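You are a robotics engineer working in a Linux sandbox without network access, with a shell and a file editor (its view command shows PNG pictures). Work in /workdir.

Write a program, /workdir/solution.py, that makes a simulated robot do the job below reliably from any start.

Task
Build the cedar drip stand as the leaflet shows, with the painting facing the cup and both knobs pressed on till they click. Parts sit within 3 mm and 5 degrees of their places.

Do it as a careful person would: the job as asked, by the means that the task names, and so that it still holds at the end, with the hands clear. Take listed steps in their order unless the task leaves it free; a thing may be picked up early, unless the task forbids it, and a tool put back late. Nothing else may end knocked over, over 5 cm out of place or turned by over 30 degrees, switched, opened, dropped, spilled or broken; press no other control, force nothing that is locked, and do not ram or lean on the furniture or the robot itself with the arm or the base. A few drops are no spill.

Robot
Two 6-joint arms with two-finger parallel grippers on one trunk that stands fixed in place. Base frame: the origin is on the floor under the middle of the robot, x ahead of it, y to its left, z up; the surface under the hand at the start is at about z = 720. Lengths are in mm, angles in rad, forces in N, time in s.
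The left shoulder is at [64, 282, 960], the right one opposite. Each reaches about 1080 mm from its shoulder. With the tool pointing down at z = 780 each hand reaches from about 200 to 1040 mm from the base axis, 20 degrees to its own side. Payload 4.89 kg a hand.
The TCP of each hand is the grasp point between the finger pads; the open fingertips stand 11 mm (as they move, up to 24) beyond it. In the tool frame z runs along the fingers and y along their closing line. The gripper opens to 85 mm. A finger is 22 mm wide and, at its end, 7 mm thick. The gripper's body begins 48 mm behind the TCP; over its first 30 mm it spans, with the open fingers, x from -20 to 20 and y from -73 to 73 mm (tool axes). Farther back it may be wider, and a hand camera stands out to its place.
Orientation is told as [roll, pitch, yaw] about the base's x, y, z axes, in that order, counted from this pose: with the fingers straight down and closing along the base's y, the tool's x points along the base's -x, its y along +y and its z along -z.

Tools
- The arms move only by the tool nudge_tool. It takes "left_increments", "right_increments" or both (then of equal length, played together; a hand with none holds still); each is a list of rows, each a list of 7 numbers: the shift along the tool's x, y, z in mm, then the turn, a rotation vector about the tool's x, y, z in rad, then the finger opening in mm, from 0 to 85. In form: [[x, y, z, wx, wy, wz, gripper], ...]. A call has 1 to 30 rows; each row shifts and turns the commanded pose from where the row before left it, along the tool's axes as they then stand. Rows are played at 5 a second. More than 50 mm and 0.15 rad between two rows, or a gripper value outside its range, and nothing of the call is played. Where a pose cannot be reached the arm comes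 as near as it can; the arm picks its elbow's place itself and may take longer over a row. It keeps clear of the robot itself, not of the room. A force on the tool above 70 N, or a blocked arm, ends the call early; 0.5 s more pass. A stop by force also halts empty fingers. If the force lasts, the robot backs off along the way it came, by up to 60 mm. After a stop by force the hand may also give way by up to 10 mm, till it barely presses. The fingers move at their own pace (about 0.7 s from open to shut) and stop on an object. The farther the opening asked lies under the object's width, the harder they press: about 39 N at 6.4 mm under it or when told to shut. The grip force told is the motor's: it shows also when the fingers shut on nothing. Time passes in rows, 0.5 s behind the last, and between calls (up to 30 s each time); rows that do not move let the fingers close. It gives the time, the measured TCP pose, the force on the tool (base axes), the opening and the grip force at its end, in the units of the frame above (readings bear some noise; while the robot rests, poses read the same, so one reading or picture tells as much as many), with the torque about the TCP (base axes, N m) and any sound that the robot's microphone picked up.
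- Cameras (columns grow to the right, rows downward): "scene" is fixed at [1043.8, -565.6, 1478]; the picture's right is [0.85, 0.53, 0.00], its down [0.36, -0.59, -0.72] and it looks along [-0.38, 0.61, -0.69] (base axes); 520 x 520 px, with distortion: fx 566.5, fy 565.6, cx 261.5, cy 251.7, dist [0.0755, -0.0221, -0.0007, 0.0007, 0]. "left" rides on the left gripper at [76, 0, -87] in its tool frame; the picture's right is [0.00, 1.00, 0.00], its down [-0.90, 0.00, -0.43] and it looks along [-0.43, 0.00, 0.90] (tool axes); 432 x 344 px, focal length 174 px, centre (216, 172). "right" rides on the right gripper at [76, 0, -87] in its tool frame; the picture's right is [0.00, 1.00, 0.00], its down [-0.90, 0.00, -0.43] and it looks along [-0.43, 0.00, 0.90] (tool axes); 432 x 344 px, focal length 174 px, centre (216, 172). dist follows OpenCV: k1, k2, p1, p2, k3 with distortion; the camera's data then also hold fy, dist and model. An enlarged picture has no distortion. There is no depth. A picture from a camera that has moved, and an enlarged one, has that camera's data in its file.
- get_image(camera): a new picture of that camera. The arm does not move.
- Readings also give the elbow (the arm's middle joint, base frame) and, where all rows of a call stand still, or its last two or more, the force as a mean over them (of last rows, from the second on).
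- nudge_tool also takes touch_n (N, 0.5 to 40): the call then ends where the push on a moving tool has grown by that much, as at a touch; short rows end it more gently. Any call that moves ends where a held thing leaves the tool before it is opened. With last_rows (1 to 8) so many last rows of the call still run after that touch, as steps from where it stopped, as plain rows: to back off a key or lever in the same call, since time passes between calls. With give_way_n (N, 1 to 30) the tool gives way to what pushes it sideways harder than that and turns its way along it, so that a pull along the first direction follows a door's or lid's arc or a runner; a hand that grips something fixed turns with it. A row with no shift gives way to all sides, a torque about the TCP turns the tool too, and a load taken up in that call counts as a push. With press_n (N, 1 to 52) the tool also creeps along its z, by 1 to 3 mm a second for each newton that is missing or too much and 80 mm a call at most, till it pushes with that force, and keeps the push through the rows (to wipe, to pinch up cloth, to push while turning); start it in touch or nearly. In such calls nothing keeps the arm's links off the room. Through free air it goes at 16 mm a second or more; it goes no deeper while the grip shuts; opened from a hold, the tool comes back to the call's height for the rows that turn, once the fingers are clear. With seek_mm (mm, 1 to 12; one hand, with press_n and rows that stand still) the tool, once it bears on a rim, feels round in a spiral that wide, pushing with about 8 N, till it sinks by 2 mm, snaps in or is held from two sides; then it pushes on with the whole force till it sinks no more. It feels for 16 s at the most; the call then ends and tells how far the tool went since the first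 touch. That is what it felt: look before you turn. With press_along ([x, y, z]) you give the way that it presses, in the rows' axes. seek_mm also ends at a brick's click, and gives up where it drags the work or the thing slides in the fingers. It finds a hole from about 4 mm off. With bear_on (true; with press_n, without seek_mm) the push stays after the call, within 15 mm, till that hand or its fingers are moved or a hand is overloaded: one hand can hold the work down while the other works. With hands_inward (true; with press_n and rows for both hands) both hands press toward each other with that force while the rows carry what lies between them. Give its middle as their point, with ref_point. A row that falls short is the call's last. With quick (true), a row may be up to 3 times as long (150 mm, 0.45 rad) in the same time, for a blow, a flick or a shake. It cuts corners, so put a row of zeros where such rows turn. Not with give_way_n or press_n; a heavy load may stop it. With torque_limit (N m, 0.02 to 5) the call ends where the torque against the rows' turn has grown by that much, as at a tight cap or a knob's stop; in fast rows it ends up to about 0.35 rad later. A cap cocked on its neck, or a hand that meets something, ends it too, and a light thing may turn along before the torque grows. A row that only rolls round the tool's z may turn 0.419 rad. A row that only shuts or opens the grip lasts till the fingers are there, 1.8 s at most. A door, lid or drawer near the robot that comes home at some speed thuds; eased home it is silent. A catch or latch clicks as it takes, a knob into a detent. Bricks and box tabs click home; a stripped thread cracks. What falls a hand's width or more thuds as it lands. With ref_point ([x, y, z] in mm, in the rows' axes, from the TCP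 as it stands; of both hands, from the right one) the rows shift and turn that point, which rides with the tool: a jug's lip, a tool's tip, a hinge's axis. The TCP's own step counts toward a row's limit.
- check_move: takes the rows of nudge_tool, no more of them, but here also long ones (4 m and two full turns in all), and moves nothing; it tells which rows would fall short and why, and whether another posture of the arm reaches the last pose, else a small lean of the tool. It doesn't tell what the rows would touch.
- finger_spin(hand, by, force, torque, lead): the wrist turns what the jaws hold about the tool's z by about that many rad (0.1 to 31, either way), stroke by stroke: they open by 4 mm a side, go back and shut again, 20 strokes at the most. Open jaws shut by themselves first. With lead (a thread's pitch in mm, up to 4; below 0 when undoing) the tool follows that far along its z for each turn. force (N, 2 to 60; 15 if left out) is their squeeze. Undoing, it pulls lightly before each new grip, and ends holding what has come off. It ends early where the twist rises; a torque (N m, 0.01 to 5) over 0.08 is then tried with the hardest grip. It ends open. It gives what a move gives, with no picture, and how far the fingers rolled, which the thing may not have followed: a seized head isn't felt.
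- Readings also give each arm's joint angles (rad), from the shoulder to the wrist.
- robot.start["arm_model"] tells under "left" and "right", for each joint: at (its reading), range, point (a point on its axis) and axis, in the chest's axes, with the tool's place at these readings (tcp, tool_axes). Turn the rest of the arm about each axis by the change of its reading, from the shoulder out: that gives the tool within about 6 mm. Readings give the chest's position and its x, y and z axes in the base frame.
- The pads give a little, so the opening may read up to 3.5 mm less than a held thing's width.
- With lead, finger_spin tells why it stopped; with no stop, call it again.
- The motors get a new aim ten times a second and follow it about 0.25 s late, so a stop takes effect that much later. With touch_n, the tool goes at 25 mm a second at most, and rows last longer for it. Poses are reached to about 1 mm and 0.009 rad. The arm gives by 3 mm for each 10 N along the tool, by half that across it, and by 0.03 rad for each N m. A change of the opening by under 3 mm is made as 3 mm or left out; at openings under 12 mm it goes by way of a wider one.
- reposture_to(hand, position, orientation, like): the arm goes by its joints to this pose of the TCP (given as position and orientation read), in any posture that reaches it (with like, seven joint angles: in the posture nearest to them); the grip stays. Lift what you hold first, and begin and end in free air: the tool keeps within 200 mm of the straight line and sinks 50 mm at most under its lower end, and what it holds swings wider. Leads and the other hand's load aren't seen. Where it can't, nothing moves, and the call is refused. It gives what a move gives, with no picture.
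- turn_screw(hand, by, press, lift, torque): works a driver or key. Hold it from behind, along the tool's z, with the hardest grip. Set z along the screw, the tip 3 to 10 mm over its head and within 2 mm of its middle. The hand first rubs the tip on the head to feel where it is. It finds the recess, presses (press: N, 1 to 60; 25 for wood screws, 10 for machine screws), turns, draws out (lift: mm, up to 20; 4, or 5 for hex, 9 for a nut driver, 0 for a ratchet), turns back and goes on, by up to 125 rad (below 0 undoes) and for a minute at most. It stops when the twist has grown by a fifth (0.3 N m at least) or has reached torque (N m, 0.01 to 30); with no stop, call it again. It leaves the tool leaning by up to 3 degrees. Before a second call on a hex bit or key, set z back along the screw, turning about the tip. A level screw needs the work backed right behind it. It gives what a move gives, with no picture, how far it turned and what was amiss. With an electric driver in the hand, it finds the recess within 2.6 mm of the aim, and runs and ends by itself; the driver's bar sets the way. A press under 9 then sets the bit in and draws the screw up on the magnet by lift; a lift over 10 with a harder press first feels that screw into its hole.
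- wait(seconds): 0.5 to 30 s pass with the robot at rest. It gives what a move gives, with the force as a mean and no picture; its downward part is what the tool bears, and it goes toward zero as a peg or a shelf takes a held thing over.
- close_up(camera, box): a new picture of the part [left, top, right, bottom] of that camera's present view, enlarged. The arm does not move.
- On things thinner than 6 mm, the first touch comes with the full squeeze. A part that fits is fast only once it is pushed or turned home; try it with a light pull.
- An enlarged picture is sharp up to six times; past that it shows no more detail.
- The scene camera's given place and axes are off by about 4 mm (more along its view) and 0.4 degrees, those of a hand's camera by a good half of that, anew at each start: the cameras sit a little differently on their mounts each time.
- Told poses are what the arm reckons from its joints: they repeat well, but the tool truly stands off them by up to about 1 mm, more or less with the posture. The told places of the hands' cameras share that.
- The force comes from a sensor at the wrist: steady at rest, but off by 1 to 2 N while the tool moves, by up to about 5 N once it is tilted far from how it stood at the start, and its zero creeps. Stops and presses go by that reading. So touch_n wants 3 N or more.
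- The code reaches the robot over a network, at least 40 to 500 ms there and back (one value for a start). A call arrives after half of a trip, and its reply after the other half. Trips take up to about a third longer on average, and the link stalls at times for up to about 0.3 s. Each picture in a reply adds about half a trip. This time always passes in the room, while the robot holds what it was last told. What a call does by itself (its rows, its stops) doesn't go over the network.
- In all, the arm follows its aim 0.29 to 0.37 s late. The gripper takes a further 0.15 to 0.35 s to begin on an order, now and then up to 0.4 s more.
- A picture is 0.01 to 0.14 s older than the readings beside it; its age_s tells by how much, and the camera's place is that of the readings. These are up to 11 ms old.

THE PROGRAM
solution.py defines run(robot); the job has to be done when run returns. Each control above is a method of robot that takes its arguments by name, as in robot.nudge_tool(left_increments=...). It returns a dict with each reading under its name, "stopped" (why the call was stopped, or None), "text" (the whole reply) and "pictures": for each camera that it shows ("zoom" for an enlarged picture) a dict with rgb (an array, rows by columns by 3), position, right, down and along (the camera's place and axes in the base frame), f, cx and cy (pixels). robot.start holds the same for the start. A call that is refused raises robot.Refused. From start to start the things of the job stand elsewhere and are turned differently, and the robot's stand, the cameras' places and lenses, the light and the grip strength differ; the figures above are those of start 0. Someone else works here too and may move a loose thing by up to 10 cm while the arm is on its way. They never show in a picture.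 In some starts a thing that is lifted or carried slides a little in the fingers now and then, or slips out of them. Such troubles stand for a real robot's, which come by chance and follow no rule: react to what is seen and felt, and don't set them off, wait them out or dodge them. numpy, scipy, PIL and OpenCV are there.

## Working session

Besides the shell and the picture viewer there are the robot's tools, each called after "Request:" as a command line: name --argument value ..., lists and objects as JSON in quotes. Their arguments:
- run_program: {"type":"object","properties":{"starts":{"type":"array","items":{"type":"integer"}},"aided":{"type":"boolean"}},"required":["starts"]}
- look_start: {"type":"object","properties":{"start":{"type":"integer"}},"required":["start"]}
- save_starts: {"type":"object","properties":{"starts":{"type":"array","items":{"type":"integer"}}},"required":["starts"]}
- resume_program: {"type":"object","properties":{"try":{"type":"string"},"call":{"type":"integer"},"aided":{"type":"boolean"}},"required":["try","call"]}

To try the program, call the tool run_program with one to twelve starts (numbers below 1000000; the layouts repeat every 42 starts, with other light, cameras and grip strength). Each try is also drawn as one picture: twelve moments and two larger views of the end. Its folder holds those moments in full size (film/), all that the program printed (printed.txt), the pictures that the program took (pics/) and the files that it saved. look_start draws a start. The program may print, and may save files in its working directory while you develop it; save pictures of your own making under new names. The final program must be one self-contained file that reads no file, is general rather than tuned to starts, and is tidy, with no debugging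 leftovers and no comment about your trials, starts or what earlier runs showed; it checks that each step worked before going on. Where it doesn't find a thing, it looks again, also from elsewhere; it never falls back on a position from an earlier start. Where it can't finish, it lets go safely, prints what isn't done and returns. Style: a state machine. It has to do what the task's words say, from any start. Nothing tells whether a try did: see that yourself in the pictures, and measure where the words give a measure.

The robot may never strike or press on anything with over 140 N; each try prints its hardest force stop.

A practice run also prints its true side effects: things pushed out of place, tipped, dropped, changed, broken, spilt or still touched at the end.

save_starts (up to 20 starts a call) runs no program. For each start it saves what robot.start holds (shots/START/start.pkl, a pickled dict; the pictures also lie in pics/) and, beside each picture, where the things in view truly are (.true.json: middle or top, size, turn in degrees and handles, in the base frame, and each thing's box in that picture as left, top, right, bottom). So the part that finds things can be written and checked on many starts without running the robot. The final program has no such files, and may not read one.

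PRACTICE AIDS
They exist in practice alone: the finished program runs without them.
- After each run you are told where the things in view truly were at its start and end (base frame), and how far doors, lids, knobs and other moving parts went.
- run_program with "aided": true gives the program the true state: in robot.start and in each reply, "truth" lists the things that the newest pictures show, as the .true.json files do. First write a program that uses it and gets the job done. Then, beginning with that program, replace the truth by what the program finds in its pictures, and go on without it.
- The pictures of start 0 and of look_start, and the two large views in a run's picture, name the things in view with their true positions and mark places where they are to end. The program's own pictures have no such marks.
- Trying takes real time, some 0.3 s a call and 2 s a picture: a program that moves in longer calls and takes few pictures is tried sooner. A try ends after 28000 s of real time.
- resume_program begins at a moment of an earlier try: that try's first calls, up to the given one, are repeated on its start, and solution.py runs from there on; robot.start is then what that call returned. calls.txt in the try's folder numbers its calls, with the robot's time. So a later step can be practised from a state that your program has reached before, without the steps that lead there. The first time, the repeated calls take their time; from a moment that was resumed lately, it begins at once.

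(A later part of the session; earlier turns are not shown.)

```bash
cd /workdir; cat src/60_bench.py
```

```text
# ---------------------------------------------------------------- planning

APPROACH, STANDOFF = 55.0, 35.0
SHOULDER = np.eye(6)[1]
NO_LOAD = np.zeros((0, 4))


class Route:
    """The search for a free way of an arm, with its load, from where it is to a set of joints."""

    ROW = vec(0.05, 0.05, 0.06, 0.11, 0.11, 0.12)

    def __init__(self, arm, end, obstacles, load):
        self.arm, self.start, self.end = arm, arm.joints, end
        self.around = max(arm.opening, arm.grip), obstacles, load
        self.ends = [(arm.kinematics.chain(q)[0][:3, 3], arm.room(q, *self.around)) for q in (self.start, end)]

    def clear(self, q, margin):
        """Whether the arm keeps the margin here; near a tight end of the way it needs less."""
        point = self.arm.kinematics.chain(q)[0][:3, 3]
        needed = min(margin, *(room - 1.5 + 0.15 * np.linalg.norm(point - end) for end, room in self.ends))
        return point[0] > 300 and self.arm.room(q, *self.around) > needed

    def leg(self, a, b, density=1):
        return np.linspace(a, b, density * (int((abs(b - a) / self.ROW).max()) + 1) + 1)[1:]

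    def free(self, a, b, margin):
        return all(self.clear(q, margin) for q in RANDOM.permutation(self.leg(a, b, 2)))

    def rows(self, stations):
        """The joints row by row, with a halt at each corner."""
        return [q for a, b in zip(stations, stations[1:]) for q in (*self.leg(a, b), b)][:-1]

    def plain(self, margins):
        """Straight there, or with the arm lifted on the way; None where neither is free."""
        lifts = [(a, b) for lift in (0.02, 0.06, 0.13, 0.23, 0.36, 0.5)
                 for a, b in ((lift, lift / 8), (lift / 8, lift), (lift, lift))]
        ways = [[]] + [[self.start + a * SHOULDER, self.end + b * SHOULDER] for a, b in lifts]
        for margin, vias in itertools.product(margins, ways):
            stations = [self.start, *vias, self.end]
            if all(self.free(a, b, margin) for a, b in zip(stations, stations[1:])):
                return self.rows(stations)
        return None

    def winding(self, margin=10.0):
        """The shortest free way through stations that are strewn at random, or None."""
        kinematics, nodes = self.arm.kinematics, [self.start, self.end]
        for share, spread in zip(RANDOM.uniform(-0.5, 1.5, 300).clip(0, 1), RANDOM.uniform(0.3, 4.0, 300)):
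            q = self.start + share * (self.end - self.start) + spread * (RANDOM.normal(size=6) * self.ROW + 0.1 * SHOULDER)
            if kinematics.joints(kinematics.chain(q)[0]) is not None and self.clear(q, margin):
                nodes.append(q)
        lengths, known = np.linalg.norm((np.array(nodes)[:, None] - nodes) / self.ROW, axis=2) ** 1.15 + 4, set()
        for _ in range(500):
            before, way = csgraph.dijkstra(lengths, indices=1, return_predecessors=True)[1], [0]
            while way[-1] != 1 and before[way[-1]] >= 0:
                way.append(before[way[-1]])
            legs = sorted(set(zip(way, way[1:])) - known)
            blocked = next((leg for leg in legs if not self.free(nodes[leg[0]], nodes[leg[1]], margin) or known.add(leg)), None)
            if blocked is None:
                return self.rows([nodes[i] for i in way]) or None
            lengths[blocked] = lengths[blocked[::-1]] = 0
        return None


class Plan:
    """Which arm takes a part, by which grasp, and the pose in which it sets the part down.

    `mating` tells that the goal is in the stand, `final` that the part stays there,
    `aloft` that the part is not set down but held out there to the other hand.
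    """

    def __init__(self, arm, grasp, goal, cost, mating, final=True, aloft=False):
        self.arm, self.grasp, self.goal, self.cost = arm, grasp, goal, cost
        self.mating, self.final, self.aloft = mating, final, aloft


class Bench:
    """What stands on the table, and how the arms can get about among it.

    `giver` is the arm that holds a part out to the other one, if any does.
    """

    def __init__(self, arms):
        self.arms, self.giver = arms, None
        self.parts = leaflet_steps()
        self.base = self.parts[0]
        self.fixtures, self.bounds = Solids(), Solids.box((150, 1500), (-1200, 1200), (TABLE - 100, TABLE))
        self.middle, self.table, self.trays, self.bare_wood, self.site = None, None, [], None, None

    def furnish(self, trays):
        """Put in the two trays and what stands by them: rails, slot, holder and leaflet."""
        right, left = self.trays = sorted(trays, key=lambda T: T[1, 3])
        self.middle = raised(blend(right, left, 0.5), -TRAY_HEIGHT)
        self.table = Solids.box((-365, 415), (-545, 560), (-40, 0), self.middle)
        self.fixtures = (TRAY.solids.placed(right) + TRAY.solids.placed(left)
                         + Solids.box((-47, -37), (-107, 7), (0, 8), right)
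                         + Solids.box((62, 72), (-107, 7), (0, 8), right)
                         + Solids.box((-101, -19), (61, 79), (0, 10), right)
                         + Solids.box((10, 130), (-60, -52), (0, 12), left)
                         + Solids.box((10, 130), (52, 60), (0, 12), left)
                         + Solids.box((-136, -44), (-111, -19), (0, HOLDER_HEIGHT), left)
                         + LEAFLET.solids.placed(self.middle @ at(-155, 0, 0)))
        self.bounds += Solids.box((-400, 700), (560, 1200), (0, 200), self.middle)
        self.bounds += Solids.box((-100, 700), (620, 1200), (0, 390), self.middle)

    def other(self, arm):
        return self.arms[1 - self.arms.index(arm)]

    def things(self, without=()):
        return sum((p.solids() for p in self.parts if p.T is not None and p not in without), self.fixtures)

    def obstacles(self, arm, without=(), parked=False):
        other = self.other(arm)
        theirs = other.solids_at(other.park, FULL_OPEN) if parked else other.solids()
        if other is self.giver and not parked:
            return self.beside(other, other.joints, other.opening + 16, without)
        return self.bounds + self.things(without) + theirs.grown(25.0)

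    def beside(self, giver, q, opening, without):
        """The obstacles for an arm that works close to the other one, which is at these joints."""
        links = giver.kinematics.link_solids(q).grown(10.0)
        return self.bounds + self.things(without) + giver.solids_at(q, opening).grown(3.0) + links

    def subject(self, part):
        return Subject(part.kind.shape, part.T, self.things([part]))

    def stand(self, without=None):
        """The cedar pieces that are built in so far, as one subject in the base's frame."""
        shape = Shape("cedar", 4.0)
        pieces = [p for p in self.parts if p.done and p.kind.colour == "cedar" and p is not without]
        for part in pieces:
            shape.join(part.kind.shape, part.seat)
        return Subject(shape, self.base.T, self.things(pieces))

    def move_stand(self, T):
        for part in self.parts:
            if part.done:
                part.T = T @ part.seat

    def twins(self, part):
        return [p for p in self.parts if p.kind is part.kind and p is not part and not p.done]

    def seats(self, part):
        if part is self.base:
            return [self.site]
        return [(self.base.T if self.base.done else self.site) @ part.seat @ at(0, 0, 0, spin) for spin in part.kind.spins]

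    def possible(self, part, T, slack):
        """Whether the part can be at T: in a place that is made for it, or not sunk into what stands firm."""
        homes = [self.trays[tray] @ store for tray, store in part.kind.stores]
        homes += [self.base.T @ p.seat for p in self.parts if p.kind is part.kind and self.base.done]
        firm = self.bounds + self.things([p for p in self.parts if p is part or not p.done])
        sunk = firm.distances(apply(T, part.kind.balls[:, :3])).min(0) < -slack
        return sunk.mean() < 0.25 or any(gap(T, home)[0] < 15 for home in homes)

    def nearly_seated(self, part):
        """Whether the part has come to lie in its seat, as far as a first look can tell."""
        distance, degrees = min((gap(part.T, seat) for seat in self.seats(part)), key=sum)
        return distance < 7 and degrees < 12 and self.base.done

    def lift(self, part, T):
        """How far a part has to go straight up from T; more where it sticks in the stand."""
        seats = [self.base.T @ p.seat for p in self.parts[1:] if p.kind is part.kind and self.base.done]
        inside = [S[2, 3] - T[2, 3] + part.kind.entry + 25 for S in seats if np.hypot(*(S - T)[:2, 3]) < 15]
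        return max([part.kind.lift] + inside)

    def taking(self, part, arm, grasp, T, obstacles, lift):
        """The cost of coming up to the part at T, shutting the fingers on it and lifting it."""
        G = T @ grasp.T
        cost = arm.ease([G, backed(G, APPROACH / 2), backed(G, APPROACH)], grasp.opening, obstacles)
        if cost == np.inf or part.kind.shape.solids.room(moved_balls(grasp.T, arm.balls_at(grasp.width)[1])) < -3.2:
            return np.inf
        return max(cost, arm.ease([G, raised(G, lift / 2), raised(G, lift)], grasp.width, obstacles))

    def picks(self, part, T):
        """The (arm, grasp, cost) by which the part can be taken from T, the better grasps first."""
        arms = [(arm, self.obstacles(arm, [part], not self.giver)) for arm in self.arms if arm is not self.giver]
        lift = 0.0 if self.giver else self.lift(part, T)
        for grasp, (arm, around) in itertools.product(part.kind.grasps, arms):
            cost = self.taking(part, arm, grasp, T, around, lift)
            if cost < np.inf:
                yield arm, grasp, grasp.cost + cost

    def placing(self, arm, grasp, P, height, obstacles):
        """The cost of coming down to the tool pose P from this height, letting go and backing off."""
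        cost = arm.ease([P, backed(P, APPROACH / 2), backed(P, APPROACH)], grasp.opening, obstacles)
        if cost < np.inf:
            way_down = [raised(P, h) for h in np.linspace(height, 0, 2 + int(height / 30))]
            cost = max(cost, arm.ease(way_down, grasp.width, obstacles))
        return cost + max(P[2, 2] + 0.6, 0)

    def plan(self, part, picks, goals, mating, enough=0.3):
        """The cheapest way found to bring the part to one of the goals, or None."""
        height = part.kind.entry + STANDOFF if mating else part.kind.lift
        obstacles = {arm: self.obstacles(arm, [part], parked=True) for arm in self.arms}
        best, known = Plan(None, None, None, np.inf, mating), {}
        for arm, grasp, cost in picks:
            if grasp.cost + enough > best.cost:
                break
            for goal in goals:
                P = goal @ grasp.T
                key = arm, (np.round(P * (50, 50, 50, 1)) + 0.0).tobytes()
                if key not in known:
                    known[key] = self.placing(arm, grasp, P, height, obstacles[arm])
                if cost + known[key] < best.cost:
                    best = Plan(arm, grasp, goal, cost + known[key], mating)
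        return best if best.arm else None

    def direct(self, part, T, enough=0.3):
        """A plan that takes the part from T straight to its seat."""
        return self.plan(part, self.picks(part, T), self.seats(part), part is not self.base, enough)

    def direct_or_twin(self, part, enough=0.3):
        """A direct plan, if need be after the part has changed roles with one of its kind."""
        def swap(twin):
            if part.kind.round:
                part.seat, twin.seat = twin.seat, part.seat
            else:
                part.T, twin.T = twin.T, part.T

        plan = self.direct(part, part.T, enough)
        for twin in self.twins(part):
            if not plan and twin.T is not None and not self.giver:
                swap(twin)
                plan = self.direct(part, part.T, enough)
                if not plan:
                    swap(twin)
        return plan

    def small_parts(self):
        return [part for part in self.parts if part.kind.round and part.T is not None and not part.done]

    def stand_space(self):
        return Solids.box((-85, 85), (-70, 70), (-20, 200), self.base.T if self.base.done else self.site)

    def on_the_site(self):
        """A small part that lies where the stand is to be built, or too near to be taken afterwards."""
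        for part in [] if self.base.done else self.small_parts():
            if self.stand_space().distances(apply(part.T, part.kind.middle[None])).min() < 70:
                return part
        return None

    def hindrance(self, part):
        """A small part without which this one could be built in."""
        for other in self.small_parts():
            if other is not part and gap(other.T, part.T)[0] < 250:
                T, other.T = other.T, None
                plan = self.direct(part, part.T, 0.6) or self.indirect(part)
                other.T = T
                if plan:
                    return other
        return None

    def free_spots(self, part):
        """Bare places on the table and the trays, away from the stand, the roomiest first."""
        flat = GRID[::6, ::6].reshape(-1, 2)
        level = np.where(self.bare_wood[::6, ::6].ravel() > 0.8, TABLE, np.nan)
        for tray in self.trays:
            edge = (abs(apply(inv(tray), np.insert(flat, 2, 0, 1))[:, :2]) - (155, 120)).max(1)
            level = np.where(edge < -45, TABLE + TRAY_HEIGHT, np.where(edge < 45, np.nan, level))
        spots = np.column_stack([flat, level])[np.isfinite(level)]
        away = (self.things([part]) + self.bounds + self.stand_space().grown(30)).distances(spots + EZ * 45)
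        away = np.where(abs(away - 45) < 0.5, np.inf, away).min(0)
        reach = np.min([np.hypot(*(spots - arm.kinematics.foot)[:, :2].T) for arm in self.arms], 0)
        worth = np.minimum(away, 130) - 0.3 * abs(reach - 620) - 0.04 * np.hypot(*(spots - part.T[:3, 3])[:, :2].T)
        inland, chosen = (abs(self.table.local(spots)[0]) < self.table.halves - (90, 130, -50)).all(1), []
        for i in np.argsort(-worth):
            if away[i] > 50 and inland[i] and all(np.linalg.norm(spots[i] - spot) > 80 for spot in chosen):
                chosen.append(spots[i])
        return chosen[:14]

    def stops(self, part, on_table=True):
        """Where the part can be set down to be taken anew, as (alike poses, mating)."""
        kind = part.kind
        if kind is KINDS["post"]:
            for twin in self.twins(part):
                yield self.seats(twin), True
        for spot, rest in itertools.product(self.free_spots(part) if on_table and kind is not KINDS["panel"] else [], kind.rests):
            centred = shifted(rest, -apply(rest, kind.middle) * (1, 1, 0))
            poses = [at(*spot, yaw) @ centred for yaw in range(0, 360, 15)]
            if kind.round and tilt_of(rest) < 1:
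                yield poses, False
                continue
            around = self.things([part])
            for T in poses[::2]:
                if around.room(moved_balls(raised(T, 3), kind.balls)) > 2:
                    yield [T @ at(0, 0, 0, spin) for spin in kind.spins], False

    def stopover(self, part, picks, on_table=True):
        """The first leg of a way by which the part is set down and taken anew, or None."""
        giver, self.giver, found = self.giver, None, None
        for goals, mating in self.stops(part, on_table) if picks else []:
            first = self.plan(part, picks, goals, mating, 0.6)
            second = first and self.direct(part, part.kind.levelled(first.goal), 0.6)
            if second:
                found = Plan(first.arm, first.grasp, first.goal, first.cost + second.cost + 1.0, mating, final=False)
                break
        self.giver = giver
        return found

    def offers(self, part, arm, grasp):
        """Poses in which the arm can hold the part out, each with the obstacles for the other arm."""
        around, load = self.obstacles(arm, [part], parked=True), moved_balls(inv(grasp.T), part.kind.balls)
        for tilt, azimuth, roll in itertools.product((55, 72, 35), (60, 85, 35), range(0, 360, 30)):
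            R = frame(*slanted(180 + arm.kinematics.side * azimuth, tilt)) @ about(EZ, roll) @ grasp.T[:3, :3].T
            T = pose(R, apply(self.middle, (170, 0, 220)) - R @ part.kind.middle)
            P = T @ grasp.T
            if arm.ease([P, backed(P, APPROACH)], grasp.opening, around, load) < 0.3:
                yield T, self.beside(arm, arm.kinematics.joints(P), grasp.width + 16, [part])

    def handover(self, part, picks, finals, twice):
        """The first leg of a way by which the part goes to the other hand, or there and back, or None.

        `finals` holds for each arm the grasps with which it can build the part in.
        """
        for arm, grasp, cost in sorted(picks, key=lambda pick: pick[2])[:24:2]:
            taker = self.other(arm)
            untried = list(RANDOM.permutation(part.kind.grasps)[:80] if twice else finals[taker])
            for T, around in self.offers(part, arm, grasp) if untried and (finals[arm] or not twice) else []:
                for onward in [g for g in untried if self.taking(part, taker, g, T, around, 0.0) < 0.45]:
                    if not twice or self.handover(part, [(taker, onward, 0.0)], finals, False):
                        return Plan(arm, grasp, T, cost, False, final=False, aloft=True)
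                    untried.remove(onward)
        return None

    def indirect(self, part, picks=None):
        """The first leg of a way by which the part comes into a grasp that it can be built in with, or None."""
        picks, seats = picks or list(self.picks(part, part.T)), self.seats(part)
        if part.kind.round or part is self.base:
            return self.stopover(part, picks)
        finals = {arm: [g for g in part.kind.grasps if picks and self.plan(part, [(arm, g, 0.0)], seats, True)]
                  for arm in self.arms}
        return (self.stopover(part, picks, on_table=False) or self.handover(part, picks, finals, False)
                or self.stopover(part, picks) or self.handover(part, picks, finals, True))

    def sites(self):
        """Poses for the base between the trays, its front away from the right arm, the handiest first."""
        toward = self.middle[:3, 3] - self.arms[1].kinematics.foot
        handy = np.degrees(np.arctan2(toward[1], toward[0])) + 188 - yaw_of(self.middle)
        for swing, space in sorted(itertools.product(range(-40, 41, 8), (16, 44)), key=lambda o: abs(o[0]) + o[1] / 2):
            yaw = handy + swing
            depth = 85 * abs(np.cos(rad(yaw))) + 70 * abs(np.sin(rad(yaw)))
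            yield self.middle @ at(depth + space - 155, 0, BASE_HEIGHT, yaw)

    def rehearse(self, site, limit):
        """The cost of building the stand at this site, as far as it stays under the limit."""
        saved = [(part.T, part.done) for part in self.parts]
        lining = moved_balls(site, self.base.kind.balls)
        total = sum(1.0 for part in self.small_parts() if part.solids().room(lining) < 55)
        self.base.T, self.base.done = site, True
        for part in self.parts[1:]:
            if part.T is not None and part.kind is not KINDS["knob"] and total < limit:
                plan = self.direct_or_twin(part, 0.6) or self.stopover(part, list(self.picks(part, part.T)), False)
                total += plan.cost if plan else 3.0 if part.kind.round else 6.0
            part.T, part.done = site @ part.seat, True
        for part, (T, done) in zip(self.parts, saved):
            part.T, part.done = T, done
        return total

    def choose_site(self):
        """Settle where the stand is built, and which post goes first and into which mortise."""
        first, second = (part for part in self.parts if part.kind is KINDS["post"])
        options = itertools.product(self.sites(), itertools.permutations((first.seat, second.seat)),
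                                    itertools.permutations((first.T, second.T)))
        best, chosen = np.inf, None
        for option in options:
            site, (first.seat, second.seat), (first.T, second.T) = option
            cost = self.rehearse(site, best)
            if cost < best:
                best, chosen = cost - 0.2, option
        self.site, (first.seat, second.seat), (first.T, second.T) = chosen

    def travel(self, arm, ends, load=NO_LOAD, margins=(30.0, 14.0), keep_off=Solids()):
        """Bring an arm to the first of these sets of joints to which there is a free way."""
        obstacles = self.obstacles(arm) + keep_off
        routes = [Route(arm, q, obstacles, load) for q in ends if q is not None]
        ways = itertools.chain((route.plain(margins) for route in routes), (route.winding() for route in routes))
        joints = next(filter(None, ways), None)
        if joints is None:
            raise Setback(f"the {arm.name} arm finds no free way")
        if abs(joints[-1] - arm.joints).max() > 0.004:
            stopped = arm.play([arm.kinematics.chain(q)[0] for q in joints], step=49.0, angle=0.145)["stopped"]
            if stopped:
                raise Setback(f"the {arm.name} arm was stopped on its way: {stopped}")

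    def go(self, arm, T, opening=None, *how):
        """Travel to a pose; the fingers are first set to the opening, where there is room for that."""
        if opening is not None and arm.room(arm.joints, opening, self.obstacles(arm)) < 5:
            self.park(arm)
        if opening is not None:
            arm.set_fingers(opening)
        self.travel(arm, [arm.kinematics.joints(T, 0.0)], *how)
        if gap(arm.T, T)[0] > 8 and (arm.play([T], step=20.0)["stopped"] or gap(arm.T, T)[0] > 8):
            raise Setback(f"the {arm.name} arm falls short of its aim")

    def park(self, arm):
        self.travel(arm, [arm.park])
```

```bash
cd /workdir; cat src/70_lookout.py; cat dev/drops.py; cat dev/debug.py
```

```text
# ---------------------------------------------------------------- looking

WAYS = np.array([about(EZ, azimuth) @ about(EY, -height) @ EX
                 for azimuth in range(0, 360, 20) for height in (18, 32, 46, 60, 74)])
ROUND_AXES = [EZ, -EZ] + [about(EZ, yaw) @ about(EY, tilt) @ EZ
                          for tilt, step in ((86, 24), (45, 45), (130, 45)) for yaw in range(0, 360, step)]


class Sight:
    """A piece of the scene, given by points around it, and the subjects to be seen in it."""

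    def __init__(self, points, border, subjects):
        self.points, self.border, self.subjects = points, border, subjects
        self.centre = (points.min(0) + points.max(0)) / 2
        self.radius = np.linalg.norm(points - self.centre, axis=1).max() + border
        self.distance = max(185.0, 2.2 * self.radius + 20)
        self.seen = [[s.visible(self.centre + self.distance * way, self.centre, self.radius) for s in subjects]
                     for way in WAYS]
        self.plenty = 0.75 * np.max([[len(points) for points in row] for row in self.seen], 0) + 1

    def worth(self, eye, counts, taken):
        """From 0 to 1, what a view from the eye adds to those already taken."""
        value = np.sqrt(np.minimum(np.array(counts) / self.plenty, 1).prod())
        for view in taken:
            value *= ramp(np.linalg.norm(np.cross(unit(eye - self.centre), unit(view.eye - self.centre))), 0.25, 0.85)
        return value

    def worth_of(self, view, taken):
        counts = [view.shows(s.visible(view.eye, self.centre, self.radius)).sum() for s in self.subjects]
        return self.worth(view.eye, counts, taken)


class Lookout:
    """Takes the hands' cameras about, and finds and measures things with them."""

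    def __init__(self, bench):
        self.bench, self.overview, self.table = bench, [], None
        self.fresh, self.shift, self.liking = False, np.zeros(3), np.ones(len(WAYS))

    def vary(self):
        """Look from other places than before."""
        self.shift, self.liking = RANDOM.uniform(-1, 1, 3) * (50, 60, 0), RANDOM.uniform(0.55, 1, len(WAYS))

    def picture(self, arm, sight=None):
        view = arm.picture(sight.points, sight.border) if sight else arm.picture()
        view.screens = view.screens + self.bench.other(arm).solids()
        return view

    def survey(self, arms):
        """Wide pictures of the whole table from above."""
        self.overview, self.fresh = [], True
        for arm in arms:
            self.bench.park(arm)
            arm.set_fingers(FULL_OPEN)
        for arm in arms:
            side, views = np.sign(arm.kinematics.foot[1]), []
            for x, y, lean in ((570, 420, -6), (800, 330, -8), (740, 60, -5)):
                T = pose(about(EY, -lean) @ DOWN, vec(x, y * side, 1075) + self.shift)
                q = arm.kinematics.joints(T)
                if q is not None and arm.room(q, FULL_OPEN, self.bench.obstacles(arm)) > 10:
                    self.bench.travel(arm, [q])
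                    if not arm.calibrated:
                        arm.calibrate()
                    views.append(self.picture(arm))
            cast = colour_cast(views) if views else np.zeros(2)
            arm.tint = arm.tint + cast
            for view in views:
                view.balance(cast)
            self.overview += views
            self.bench.park(arm)

    def find_fixtures(self):
        """Find the trays and the collecting cup; tells whether that worked."""
        bench, views = self.bench, self.overview
        field = np.maximum(level_map(views, "grey", TABLE + TRAY_HEIGHT), level_map(views, "cedar", TABLE + 30))
        pair = TRAY.solids.placed(at(0, 245, 0)) + TRAY.solids.placed(at(0, -245, 0))
        best = None
        for _, T in footprints(field, pair, at(0, 0, TABLE + TRAY_HEIGHT), range(-15, 16, 3), True, 4):
            fits = [fit(TRAY, T @ at(0, y, 0), views, (14, 14, 1), (0.2, 0.2, 3)) for y in (-245, 245)]
            if not best or sum(f.share for f in fits) > sum(f.share for f in best):
                best = fits
        if not best or not all(f.good for f in best):
            return False
        bench.furnish([at(*f.T[:2, 3], TABLE + TRAY_HEIGHT, yaw_of(f.T)) for f in best])
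        away = bench.fixtures.distances(np.insert(CELLS, 2, TABLE + 5, 1)).min(0).reshape(GRID.shape[:2])
        self.table = bench.table.distances(np.insert(CELLS, 2, TABLE - 20, 1)).reshape(GRID.shape[:2]) < -10
        bench.bare_wood = ndimage.uniform_filter(level_map(views, "wood", TABLE) * self.table, 25)
        field = level_map(views, "grey", TABLE + 48) * (away > 20)
        for _, T in footprints(field, BOWL.solids, at(0, 0, TABLE), [0], self.table, 4):
            found = fit(BOWL, T, views, (16, 16, 2), 0.5)
            if found.good:
                bench.fixtures += BOWL.solids.placed(found.T).grown(4)
        return True

    def spots_of(self, kind, others):
        """(Score, pose) for the places where the wide pictures show a round part's colour and size."""
        found, radius = [], kind.corners[:, 0].max()
        decks = [part for part in self.bench.parts if part.done and part.kind.deck is not None]
        for floor, weight in [(TABLE + 2, 1.0)] + [(part.T[2, 3] + part.kind.deck, 0.6) for part in decks]:
            field = level_map(self.overview, kind.colour, floor + radius, others.grown(-2))
            region = self.table
            if weight < 1:
                region = self.bench.stand_space().distances(np.insert(CELLS, 2, floor, 1)).reshape(field.shape) < 0
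            found += [(weight * score, pose(p=vec(*place, floor + radius) - kind.middle))
                      for score, place in blobs(field, radius, 4 * round(0.36 * radius + 1), region, 12)]
        return found

    def level_traces(self, kind, others, material="sought"):
        """(Score, pose) for the places where the wide pictures show the outline of a part that lies level."""
        found = []
        for rest, height in itertools.product(kind.rests, (4, 18)):
            T = kind.grounded(rest[:3, :3], TABLE + height)
            heights = apply(T, kind.corners)[:, 2]
            level = heights.max() - 4 if np.ptp(heights) < 45 else heights.mean()
            field = level_map(self.overview, material, level, others.grown(-2)) * self.table
            traces = footprints(field, kind.shape.solids, T, range(0, 360, 8), self.table, 40)
            found += [pair for pair in traces if others.room(moved_balls(pair[1], kind.balls[::3])) > -22][:14]
        return sorted(found, key=lambda pair: -pair[0])[:14]

    def leaning_traces(self, kind):
        """(Score, pose) for the ways in which a part could fill the space where something like it is seen."""
        hull = Hull(self.overview)
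        found = [pair for middle in hull.lumps(3) for pair in hull.lodge(kind, middle)]
        return sorted(found, key=lambda pair: -pair[0])[:20]

    def find_stand(self):
        """Find the stand anew in the wide pictures, whole or by its base alone."""
        bench, stand = self.bench, self.bench.stand()
        found = bench.subject(bench.base).fit(self.overview, (4, 4, 1), (0.3, 0.3, 2), np.zeros(3))
        if found.share < 0.5:
            loose = bench.things([part for part in bench.parts if part.done])
            traces = self.level_traces(bench.base.kind, loose, "cedar")
            starts = [at(*T[:2, 3], stand.T[2, 3], yaw_of(T) + flip) for _, T in traces for flip in (0, 180)]
            found = max((Subject(shape, stand.T, loose).fit(self.overview, (10, 10, 1), (0.3, 0.3, 5), np.zeros(3),
                                                            [stand.T] + starts)
                         for shape in (stand.shape, BASE)), key=Fit.worth)
        if not found.good:
            raise Setback("the stand is not found")
        if max(gap(found.T, stand.T)) > 4:
            bench.move_stand(at(*found.T[:2, 3], stand.T[2, 3], yaw_of(found.T)))

    def strike_off(self, views, shift):
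        """Count as not built in, and return, the parts that these views ought to show and do not."""
        parts = [part for part in self.bench.parts[1:] if part.done and part.kind.colour == "cedar"]
        fits = [self.bench.subject(part).fit(views, shift, 0.5, part.kind.middle) for part in parts]
        gone = [part for part, found in zip(parts, fits) if found.count > 50 and found.share < 0.27]
        for part in gone:
            part.done = False
        return gone

    def place_parts(self, parts):
        """Note where the wide pictures suggest that these parts lie."""
        for part in parts:
            part.T = None if part.kind.round else part.T
        for part in sorted(parts, key=lambda p: p.kind.round):
            part.T = next(iter(self.guesses(part)), None)

    def guesses(self, part, thorough=False):
        """Poses in which the part may lie, by the wide pictures, the likeliest first."""
        bench, kind = self.bench, part.kind
        others = bench.things([part])
        taken = sum((p.solids() for p in bench.parts if p.T is not None and p is not part), bench.bounds)

        def rated(found):
            found = [pair for pair in found if taken.distances(apply(pair[1], kind.middle[None])).min() > -4]
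            if kind.round:
                return found
            fits = [(score, fit(kind.shape, T, self.overview, 8.0, 7.0, others, kind.middle)) for score, T in found]
            return [(score / 4 + f.share * ramp(f.count, -400, 500), f.T)
                    for score, f in fits if f.share > 0.25 and bench.possible(part, f.T, 4.0)]

        found = [(0.8, bench.trays[tray] @ T) for tray, T in kind.stores]
        found += [] if part.T is None else [(1.0, part.T)]
        found = rated(found + ([(0.3, bench.seats(part)[0])] if part.grasped else []))
        if kind.round:
            found += rated(self.spots_of(kind, others))
        elif thorough or all(score < 0.7 for score, _ in found):
            for view in self.overview:
                view.seek(kind.colour, others + bench.table)
            found += rated(self.level_traces(kind, others))
            if thorough or all(score < 0.7 for score, _ in found):
                found += rated(self.leaning_traces(kind))
        poses = []
        for _, T in sorted(found, key=lambda pair: -pair[0]):
            if all(np.linalg.norm(apply(T, kind.middle) - apply(P, kind.middle)) > 22 for P in poses):
                poses.append(T)
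        return poses[:4]

    def viewpoints(self, arm, sight, taken, elevation, keep_off):
        """Joints from which the arm's camera adds to the views taken, the best first."""
        other, obstacles = self.bench.other(arm).solids(), self.bench.obstacles(arm) + keep_off
        liking = self.liking * np.exp(-((np.degrees(np.arcsin(WAYS[:, 2])) - elevation) / 55) ** 2)

        def worth(i, scale, seen):
            eye = sight.centre + scale * sight.distance * WAYS[i]
            seen = seen or [s.visible(eye, sight.centre, sight.radius) for s in sight.subjects]
            return liking[i] * sight.worth(eye, [(~other.hide(eye, points)).sum() for points in seen], taken) + 1e-6

        costs = -np.log([worth(i, 1.0, seen) for i, seen in enumerate(sight.seen)])
        found = [(3.0, None)]
        for i, scale in itertools.product(np.argsort(costs), (1.0, 1.3, 1.7)):
            least, options = found[:3][-1][0] - 0.6 * np.log(scale) - costs[i], []
            for roll, above in itertools.product(range(0, 360, 30), (16, 28)) if least > 0 else ():
                R = frame(-WAYS[i], -EZ) @ about(EZ, roll) @ about(EX, -above)
                q = arm.kinematics.joints(pose(R, sight.centre + scale * sight.distance * WAYS[i]) @ inv(arm.mount), 12)
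                if q is not None:
                    options.append((0.1 * abs(q - arm.joints).max() + above / 300, q))
            for cost, q in sorted(options, key=lambda option: option[0]):
                if cost < least and arm.room(q, arm.opening, obstacles) > 18:
                    found.append((cost + 0.6 * np.log(scale) - np.log(worth(i, scale, None)), q))
                    found.sort(key=lambda option: option[0])
                    break
        return [q for cost, q in found[:3] if cost < 3.0]

    def two_views(self, sight, movers, elevation, keep_off=Solids(), anew=False):
        """Pictures of the sight from two sides, from where the cameras are if that will do."""
        views = []
        for arm in [] if anew else self.bench.arms:
            if np.linalg.norm(arm.T[:3, 3] - sight.centre) < 1.8 * sight.distance and arm.sees(sight.centre):
                view = self.picture(arm, sight)
                if sight.worth_of(view, views) > 0.45:
                    views.append(view)
        for arm in movers:
            while len(views) < 2:
                places = self.viewpoints(arm, sight, views, elevation, keep_off)
                if not places:
                    break
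                self.bench.travel(arm, places, keep_off=keep_off)
                views.append(self.picture(arm, sight))
        if not views:
            raise Setback("no camera finds a place to look from")
        return views

    def examine(self, part, guess):
        """Look at a part closely from two sides; tells whether it is there, and notes its pose."""
        bench, kind = self.bench, part.kind
        part.T, middle = guess, apply(guess, kind.middle)
        arms = sorted(bench.arms, key=lambda arm: np.linalg.norm(middle - arm.kinematics.foot))
        arms = [arm for arm in arms if arm is not bench.giver]
        for arm in arms[1:]:
            bench.park(arm)
        subject = bench.subject(part)
        views = self.two_views(Sight(apply(guess, kind.corners), 16.0, [subject]), arms, 52.0)
        if kind.round:
            turns = [guess[:3, :3]] + [frame(axis, vec(0.1, 0.2, 1)) for axis in ROUND_AXES]
            centres = middle, thickest(views, kind.colour, middle)
            starts = [pose(R, centre - R @ kind.middle) for R in turns for centre in centres]
            found = subject.fit(views, kind.middle[2] / 5 + 2, (14, 14, 0.1), kind.middle, starts)
        else:
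            found = subject.fit(views, 9.0, 7.0, kind.middle, [guess, guess])
            found = found.unless(subject.fit(views, 9.0, 7.0, kind.middle, [found.T @ twin for twin in kind.twins]))
        part.T = kind.levelled(found.T) if found.good and bench.possible(part, found.T, 1.0) else None
        return part.T is not None

    def anchor(self, views, centre, shift, without=None):
        """Set each view right by the stand that it shows; returns those for which that worked."""
        bench, stand = self.bench, self.bench.stand(without)
        pivot = apply(inv(stand.T), centre)
        fits = [stand.fit([view], (shift, shift, 0.5), (0.25, 0.25, shift / 3), pivot) for view in views]
        kept = [(view, found) for view, found in zip(views, fits) if found.good]
        if kept:
            surest = max((found for _, found in kept), key=Fit.worth).T
            T = at(0, 0, stand.T[2, 3], yaw_of(surest))
            bench.move_stand(shifted(T, (apply(surest, pivot) - apply(T, pivot)) * (1, 1, 0)))
        for view, found in kept:
            view.T = bench.base.T @ inv(found.T) @ view.T
        return [view for view, _ in kept]

# ---- practice harness: opens the fingers in mid carry
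HR = None
DROPPED = {}
_play = Arm.play
def play(self, poses, *a, **k):
    b = DEV.get('b')
    if DEV.get('armed') and b.hold is not None and self is b.arm:
        if DEV['armed'] == 'lift' and k.get('step') == 12.0: DEV['open_at'] = 1 + int(HR.integers(0, 3)); DEV['armed'] = None
        elif len(poses) > 5: DEV['open_at'] = int(HR.integers(0, len(poses) - 2)); DEV['armed'] = None
    return _play(self, poses, *a, **k)
Arm.play = play
_get = Spy.__getattr__
def get(s, k):
    call = _get(s, k)
    def wrapped(**kw):
        if k == 'nudge_tool' and DEV.get('open_at') is not None:
            key = next(x for x in kw if 'incr' in x); rows = [list(r) for r in kw[key]]; at_ = DEV['open_at']
            if at_ < len(rows):
                if at_ + 4 > len(rows) and len(rows) <= 26: rows += [[0.] * 6 + rows[-1][6:] for _ in range(4)]
                at_ = min(at_, len(rows) - 4)
                for r in rows[at_:at_ + 3]: r[6] = min(85., r[6] + 26)
                L('   HARNESS opens at row', at_, 'of', len(rows)); DEV['open_at'] = None; kw[key] = rows
            else: DEV['open_at'] -= len(rows)
        out = call(**kw)
        for t in (out.get('truth') or []):
            if isinstance(t, dict) and 'centre' in t:
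                seen = DEV.setdefault('truth', {}).setdefault(t['name'], [])
                row = (t['centre'], t.get('yaw'), t.get('tilt'))
                if row not in seen:
                    seen.append(row)
                    if len(seen) > 1 and DEV['b'].hold is None and any(w in t['name'] for w in ('post', 'panel', 'cup', 'top', 'knob', 'sock', 'base')): L('      TRUE', t['name'], *row)
        return out
    return wrapped
Spy.__getattr__ = get
_grasp = Builder.grasp
def grasp(self):
    global HR
    DEV['b'] = self
    if HR is None: HR = np.random.default_rng(int(abs(sum(self.bench.arms[0].robot.start['left_position'])) * 10) + SEED)
    kind = next(k for k, v in KINDS.items() if v is self.part.kind); DEV['armed'] = None
    if DROPPED.get(self.part.name, 0) < TIMES.get(kind, 1) and HR.random() < DROPS.get(kind, 0):
        DROPPED[self.part.name] = DROPPED.get(self.part.name, 0) + 1; DEV['armed'] = 'lift' if HR.random() < 0.15 else 'carry'
    return _grasp(self)
Builder.grasp = grasp
_init = Builder.__init__
def init(self, robot): DEV['b'] = self; _init(self, robot)
Builder.__init__ = init
_give_up = Builder.give_up
def give_up(self):
    part = self.part
    if part is not None and self.hold is None and part.kind.colour != 'cedar' and part in self.bench.parts:
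        print('ABANDONED', part.name); L('ABANDONED', part.name, _show(part.T))
        if part.T is not None: self.bench.fixtures += part.solids()
        self.bench.parts.remove(part); self.setbacks = 0; self.escape = None
        return self.next_step
    return _give_up(self)
Builder.give_up = give_up
_choose = Builder.choose_way
def choose_way(self):
    pickle.dump(_snapshot(self), open(f'way{DEV["calls"]}.pkl', 'wb'))
    if SKIP_FLAT and self.part.kind is KINDS['panel'] and tilt_of(self.part.T) > 30: return self.give_up
    return _choose(self)
Builder.choose_way = choose_way
MOST_SETBACKS = 4


# ======================================================= development wrapper
import pickle, time, os, traceback, sys
np.set_printoptions(suppress=True, precision=2, linewidth=200)
DEV = dict(n=0, calls=0, log=open('log.txt', 'w'), fits=0)
import builtins
def L(*a): builtins.print(*a, file=DEV['log'], flush=True)
_print = builtins.print
def print(*a, **k):
    if str(a[0]).startswith('DEV'): L('  ', *a)
    else: _print(*a, **k)
def _show(T): return 'None' if T is None else f'{T[:3,3].round(1)} yaw {yaw_of(T):.1f} z {T[:3,2].round(3)}'
def _pack(v): return dict(rgb=v.rgb.astype(np.uint8), T=v.T.copy(), f=v.f, centre=v.centre, screens=(v.screens.poses, v.screens.halves, v.screens.radii), tint=getattr(v, 'tint', (0, 0)))
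_balance = View.balance
def balance(self, tint):
    self.tint = np.add(getattr(self, 'tint', (0, 0)), tint); _balance(self, tint)
View.balance = balance
_sfit = Subject.fit
def sfit(self, views, shift, angle, pivot, starts=None):
    t = time.process_time(); f = _sfit(self, views, shift, angle, pivot, starts); DEV['fits'] += 1
    name = next((k for k, v in KINDS.items() if v.shape is self.shape), 'stand')
    d = inv(self.T) @ f.T
    L(f'   fit#{DEV["fits"]} {name} views {len(views)} share {f.share:.2f} n {f.count} moved {apply(d, pivot) - pivot} {np.degrees(turn_of(d[:3,:3]))} {time.process_time()-t:.1f}s')
    sh = self.shape
    pickle.dump(dict(name=name, views=[_pack(v) for v in views], T=self.T, found=f.T, share=f.share, shift=shift, angle=angle, pivot=pivot, starts=starts,
                     screens=(self.screens.poses, self.screens.halves, self.screens.radii),
                     shape=None if name != 'stand' else (sh.samples, sh.lathes, (sh.solids.poses, sh.solids.halves, sh.solids.radii), (sh.screens.poses, sh.screens.halves, sh.screens.radii))),
                open(f'fit{DEV["fits"]:03d}.pkl', 'wb'))
    return f
Subject.fit = sfit
_survey = Lookout.survey
def survey(self, *a, **k):
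    _survey(self, *a, **k); DEV['n'] += 1
    pickle.dump([_pack(v) for v in self.overview], open(f'survey{DEV["n"]}.pkl', 'wb'))
Lookout.survey = survey
class Spy:
    def __init__(s, r): s.r = r; s.start = r.start; s.Refused = r.Refused
    def __getattr__(s, k):
        def call(**kw):
            DEV['calls'] += 1; out = getattr(s.r, k)(**kw)
            if k not in ('close_up', 'get_image'):
                h = 'left' if 'left_increments' in kw else 'right'; rows = kw.get(h + '_increments', [])
                opts = {a: b for a, b in kw.items() if 'incr' not in a and 'along' not in a}
                extra = {a: b for a, b in out.items() if 'sound' in a or 'hear' in a}
                L(f'  {DEV["calls"]} t={out.get("clock")} {k[:5]} {h[0]} n={len(rows)} {opts or ""} p={np.array(out[h+"_position"])} F={np.array(out[h+"_ft_force"])} o={out[h+"_opening"]} {(out["stopped"] or "")[:110]} {extra or ""}')
                tail = [l for l in out['text'].split('\n') if 'short' in l or 'could not' in l]
                if tail: L('      TEXT', tail)
            return out
        return call
def _snapshot(b):
    be = b.bench; S = lambda s: (s.poses, s.halves, s.radii)
    return dict(parts=[(p.T, p.done, p.seat) for p in be.parts], names=[p.name for p in be.parts], fixtures=S(be.fixtures), bounds=S(be.bounds), middle=be.middle, trays=be.trays, bare=be.bare_wood, site=be.site,
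                arms=[(a.mount, a.tint, a.aim, a.grip, a.calibrated) for a in be.arms], table=b.lookout.table, start={k: v for k, v in be.arms[0].robot.start.items() if k != 'truth'}, calls=DEV['calls'])
def _restore(b, s):
    be = b.bench
    be.parts[:] = [p for p in be.parts if p.name in s.get('names', [p.name])]
    for p, (T, done, seat) in zip(be.parts, s['parts']): p.T, p.done, p.seat = T, done, seat
    be.fixtures, be.bounds, be.middle, be.trays, be.bare_wood, be.site = Solids(*s['fixtures']), Solids(*s['bounds']), s['middle'], s['trays'], s['bare'], s['site']
    b.lookout.table = s['table']; be.table = Solids.box((-365, 415), (-545, 560), (-40, 0), be.middle); b.plan = Plan(be.arms[0], None, None, 0, False)
    for a, v in zip(be.arms, s['arms']): a.mount, a.tint, a.aim, a.grip, a.calibrated = v
def _wrap(name):
    f = getattr(Builder, name)
    def g(self):
        L(f'== {name} [{self.part.name if self.part else ""}] call {DEV["calls"]} cpu {time.process_time():.0f}')
        if name == 'next_step':
            pickle.dump(_snapshot(self), open(f'snap{DEV["calls"]}.pkl', 'wb'))
            if STOP_AFTER and any(p.done and p.name == STOP_AFTER for p in self.bench.parts): return None
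        try: out = f(self)
        except Setback as e: L('!! SETBACK', e); raise
        if name == 'start':
            for p in self.bench.parts: L('   ', p.name, _show(p.T))
            L('    site', _show(self.bench.site))
        if name == 'locate': L('    at', _show(self.part.T))
        if name == 'choose_way' and self.plan:
            p = self.plan; L(f'    plan {p.arm.name} cost {p.cost:.2f} final {p.final} mating {p.mating} grasp {p.grasp.T[:3,3].round()} z {p.grasp.T[:3,2].round(2)} x {p.grasp.T[:3,0].round(2)} goal {_show(p.goal)}')
        return out
    setattr(Builder, name, g)
for _n in STATES: 
    if hasattr(Builder, _n): _wrap(_n)
def run(robot):
    spy = Spy(robot)
    if RESUME:
        s = pickle.load(open(RESUME, 'rb')); now = dict(robot.start); spy.start = s['start']; DEV['calls'] = s['calls']
        b = Builder(spy); b.bench.arms[0].note(robot.wait(seconds=0.5)); DEV['calls'] += 1; _restore(b, s); b.start, real = b.next_step, b.start
    else: b = Builder(spy)
    try: b.run()
    except Exception: L(traceback.format_exc()); print(traceback.format_exc()[-600:])
    L('END calls', DEV['calls'], 'cpu', time.process_time())
```

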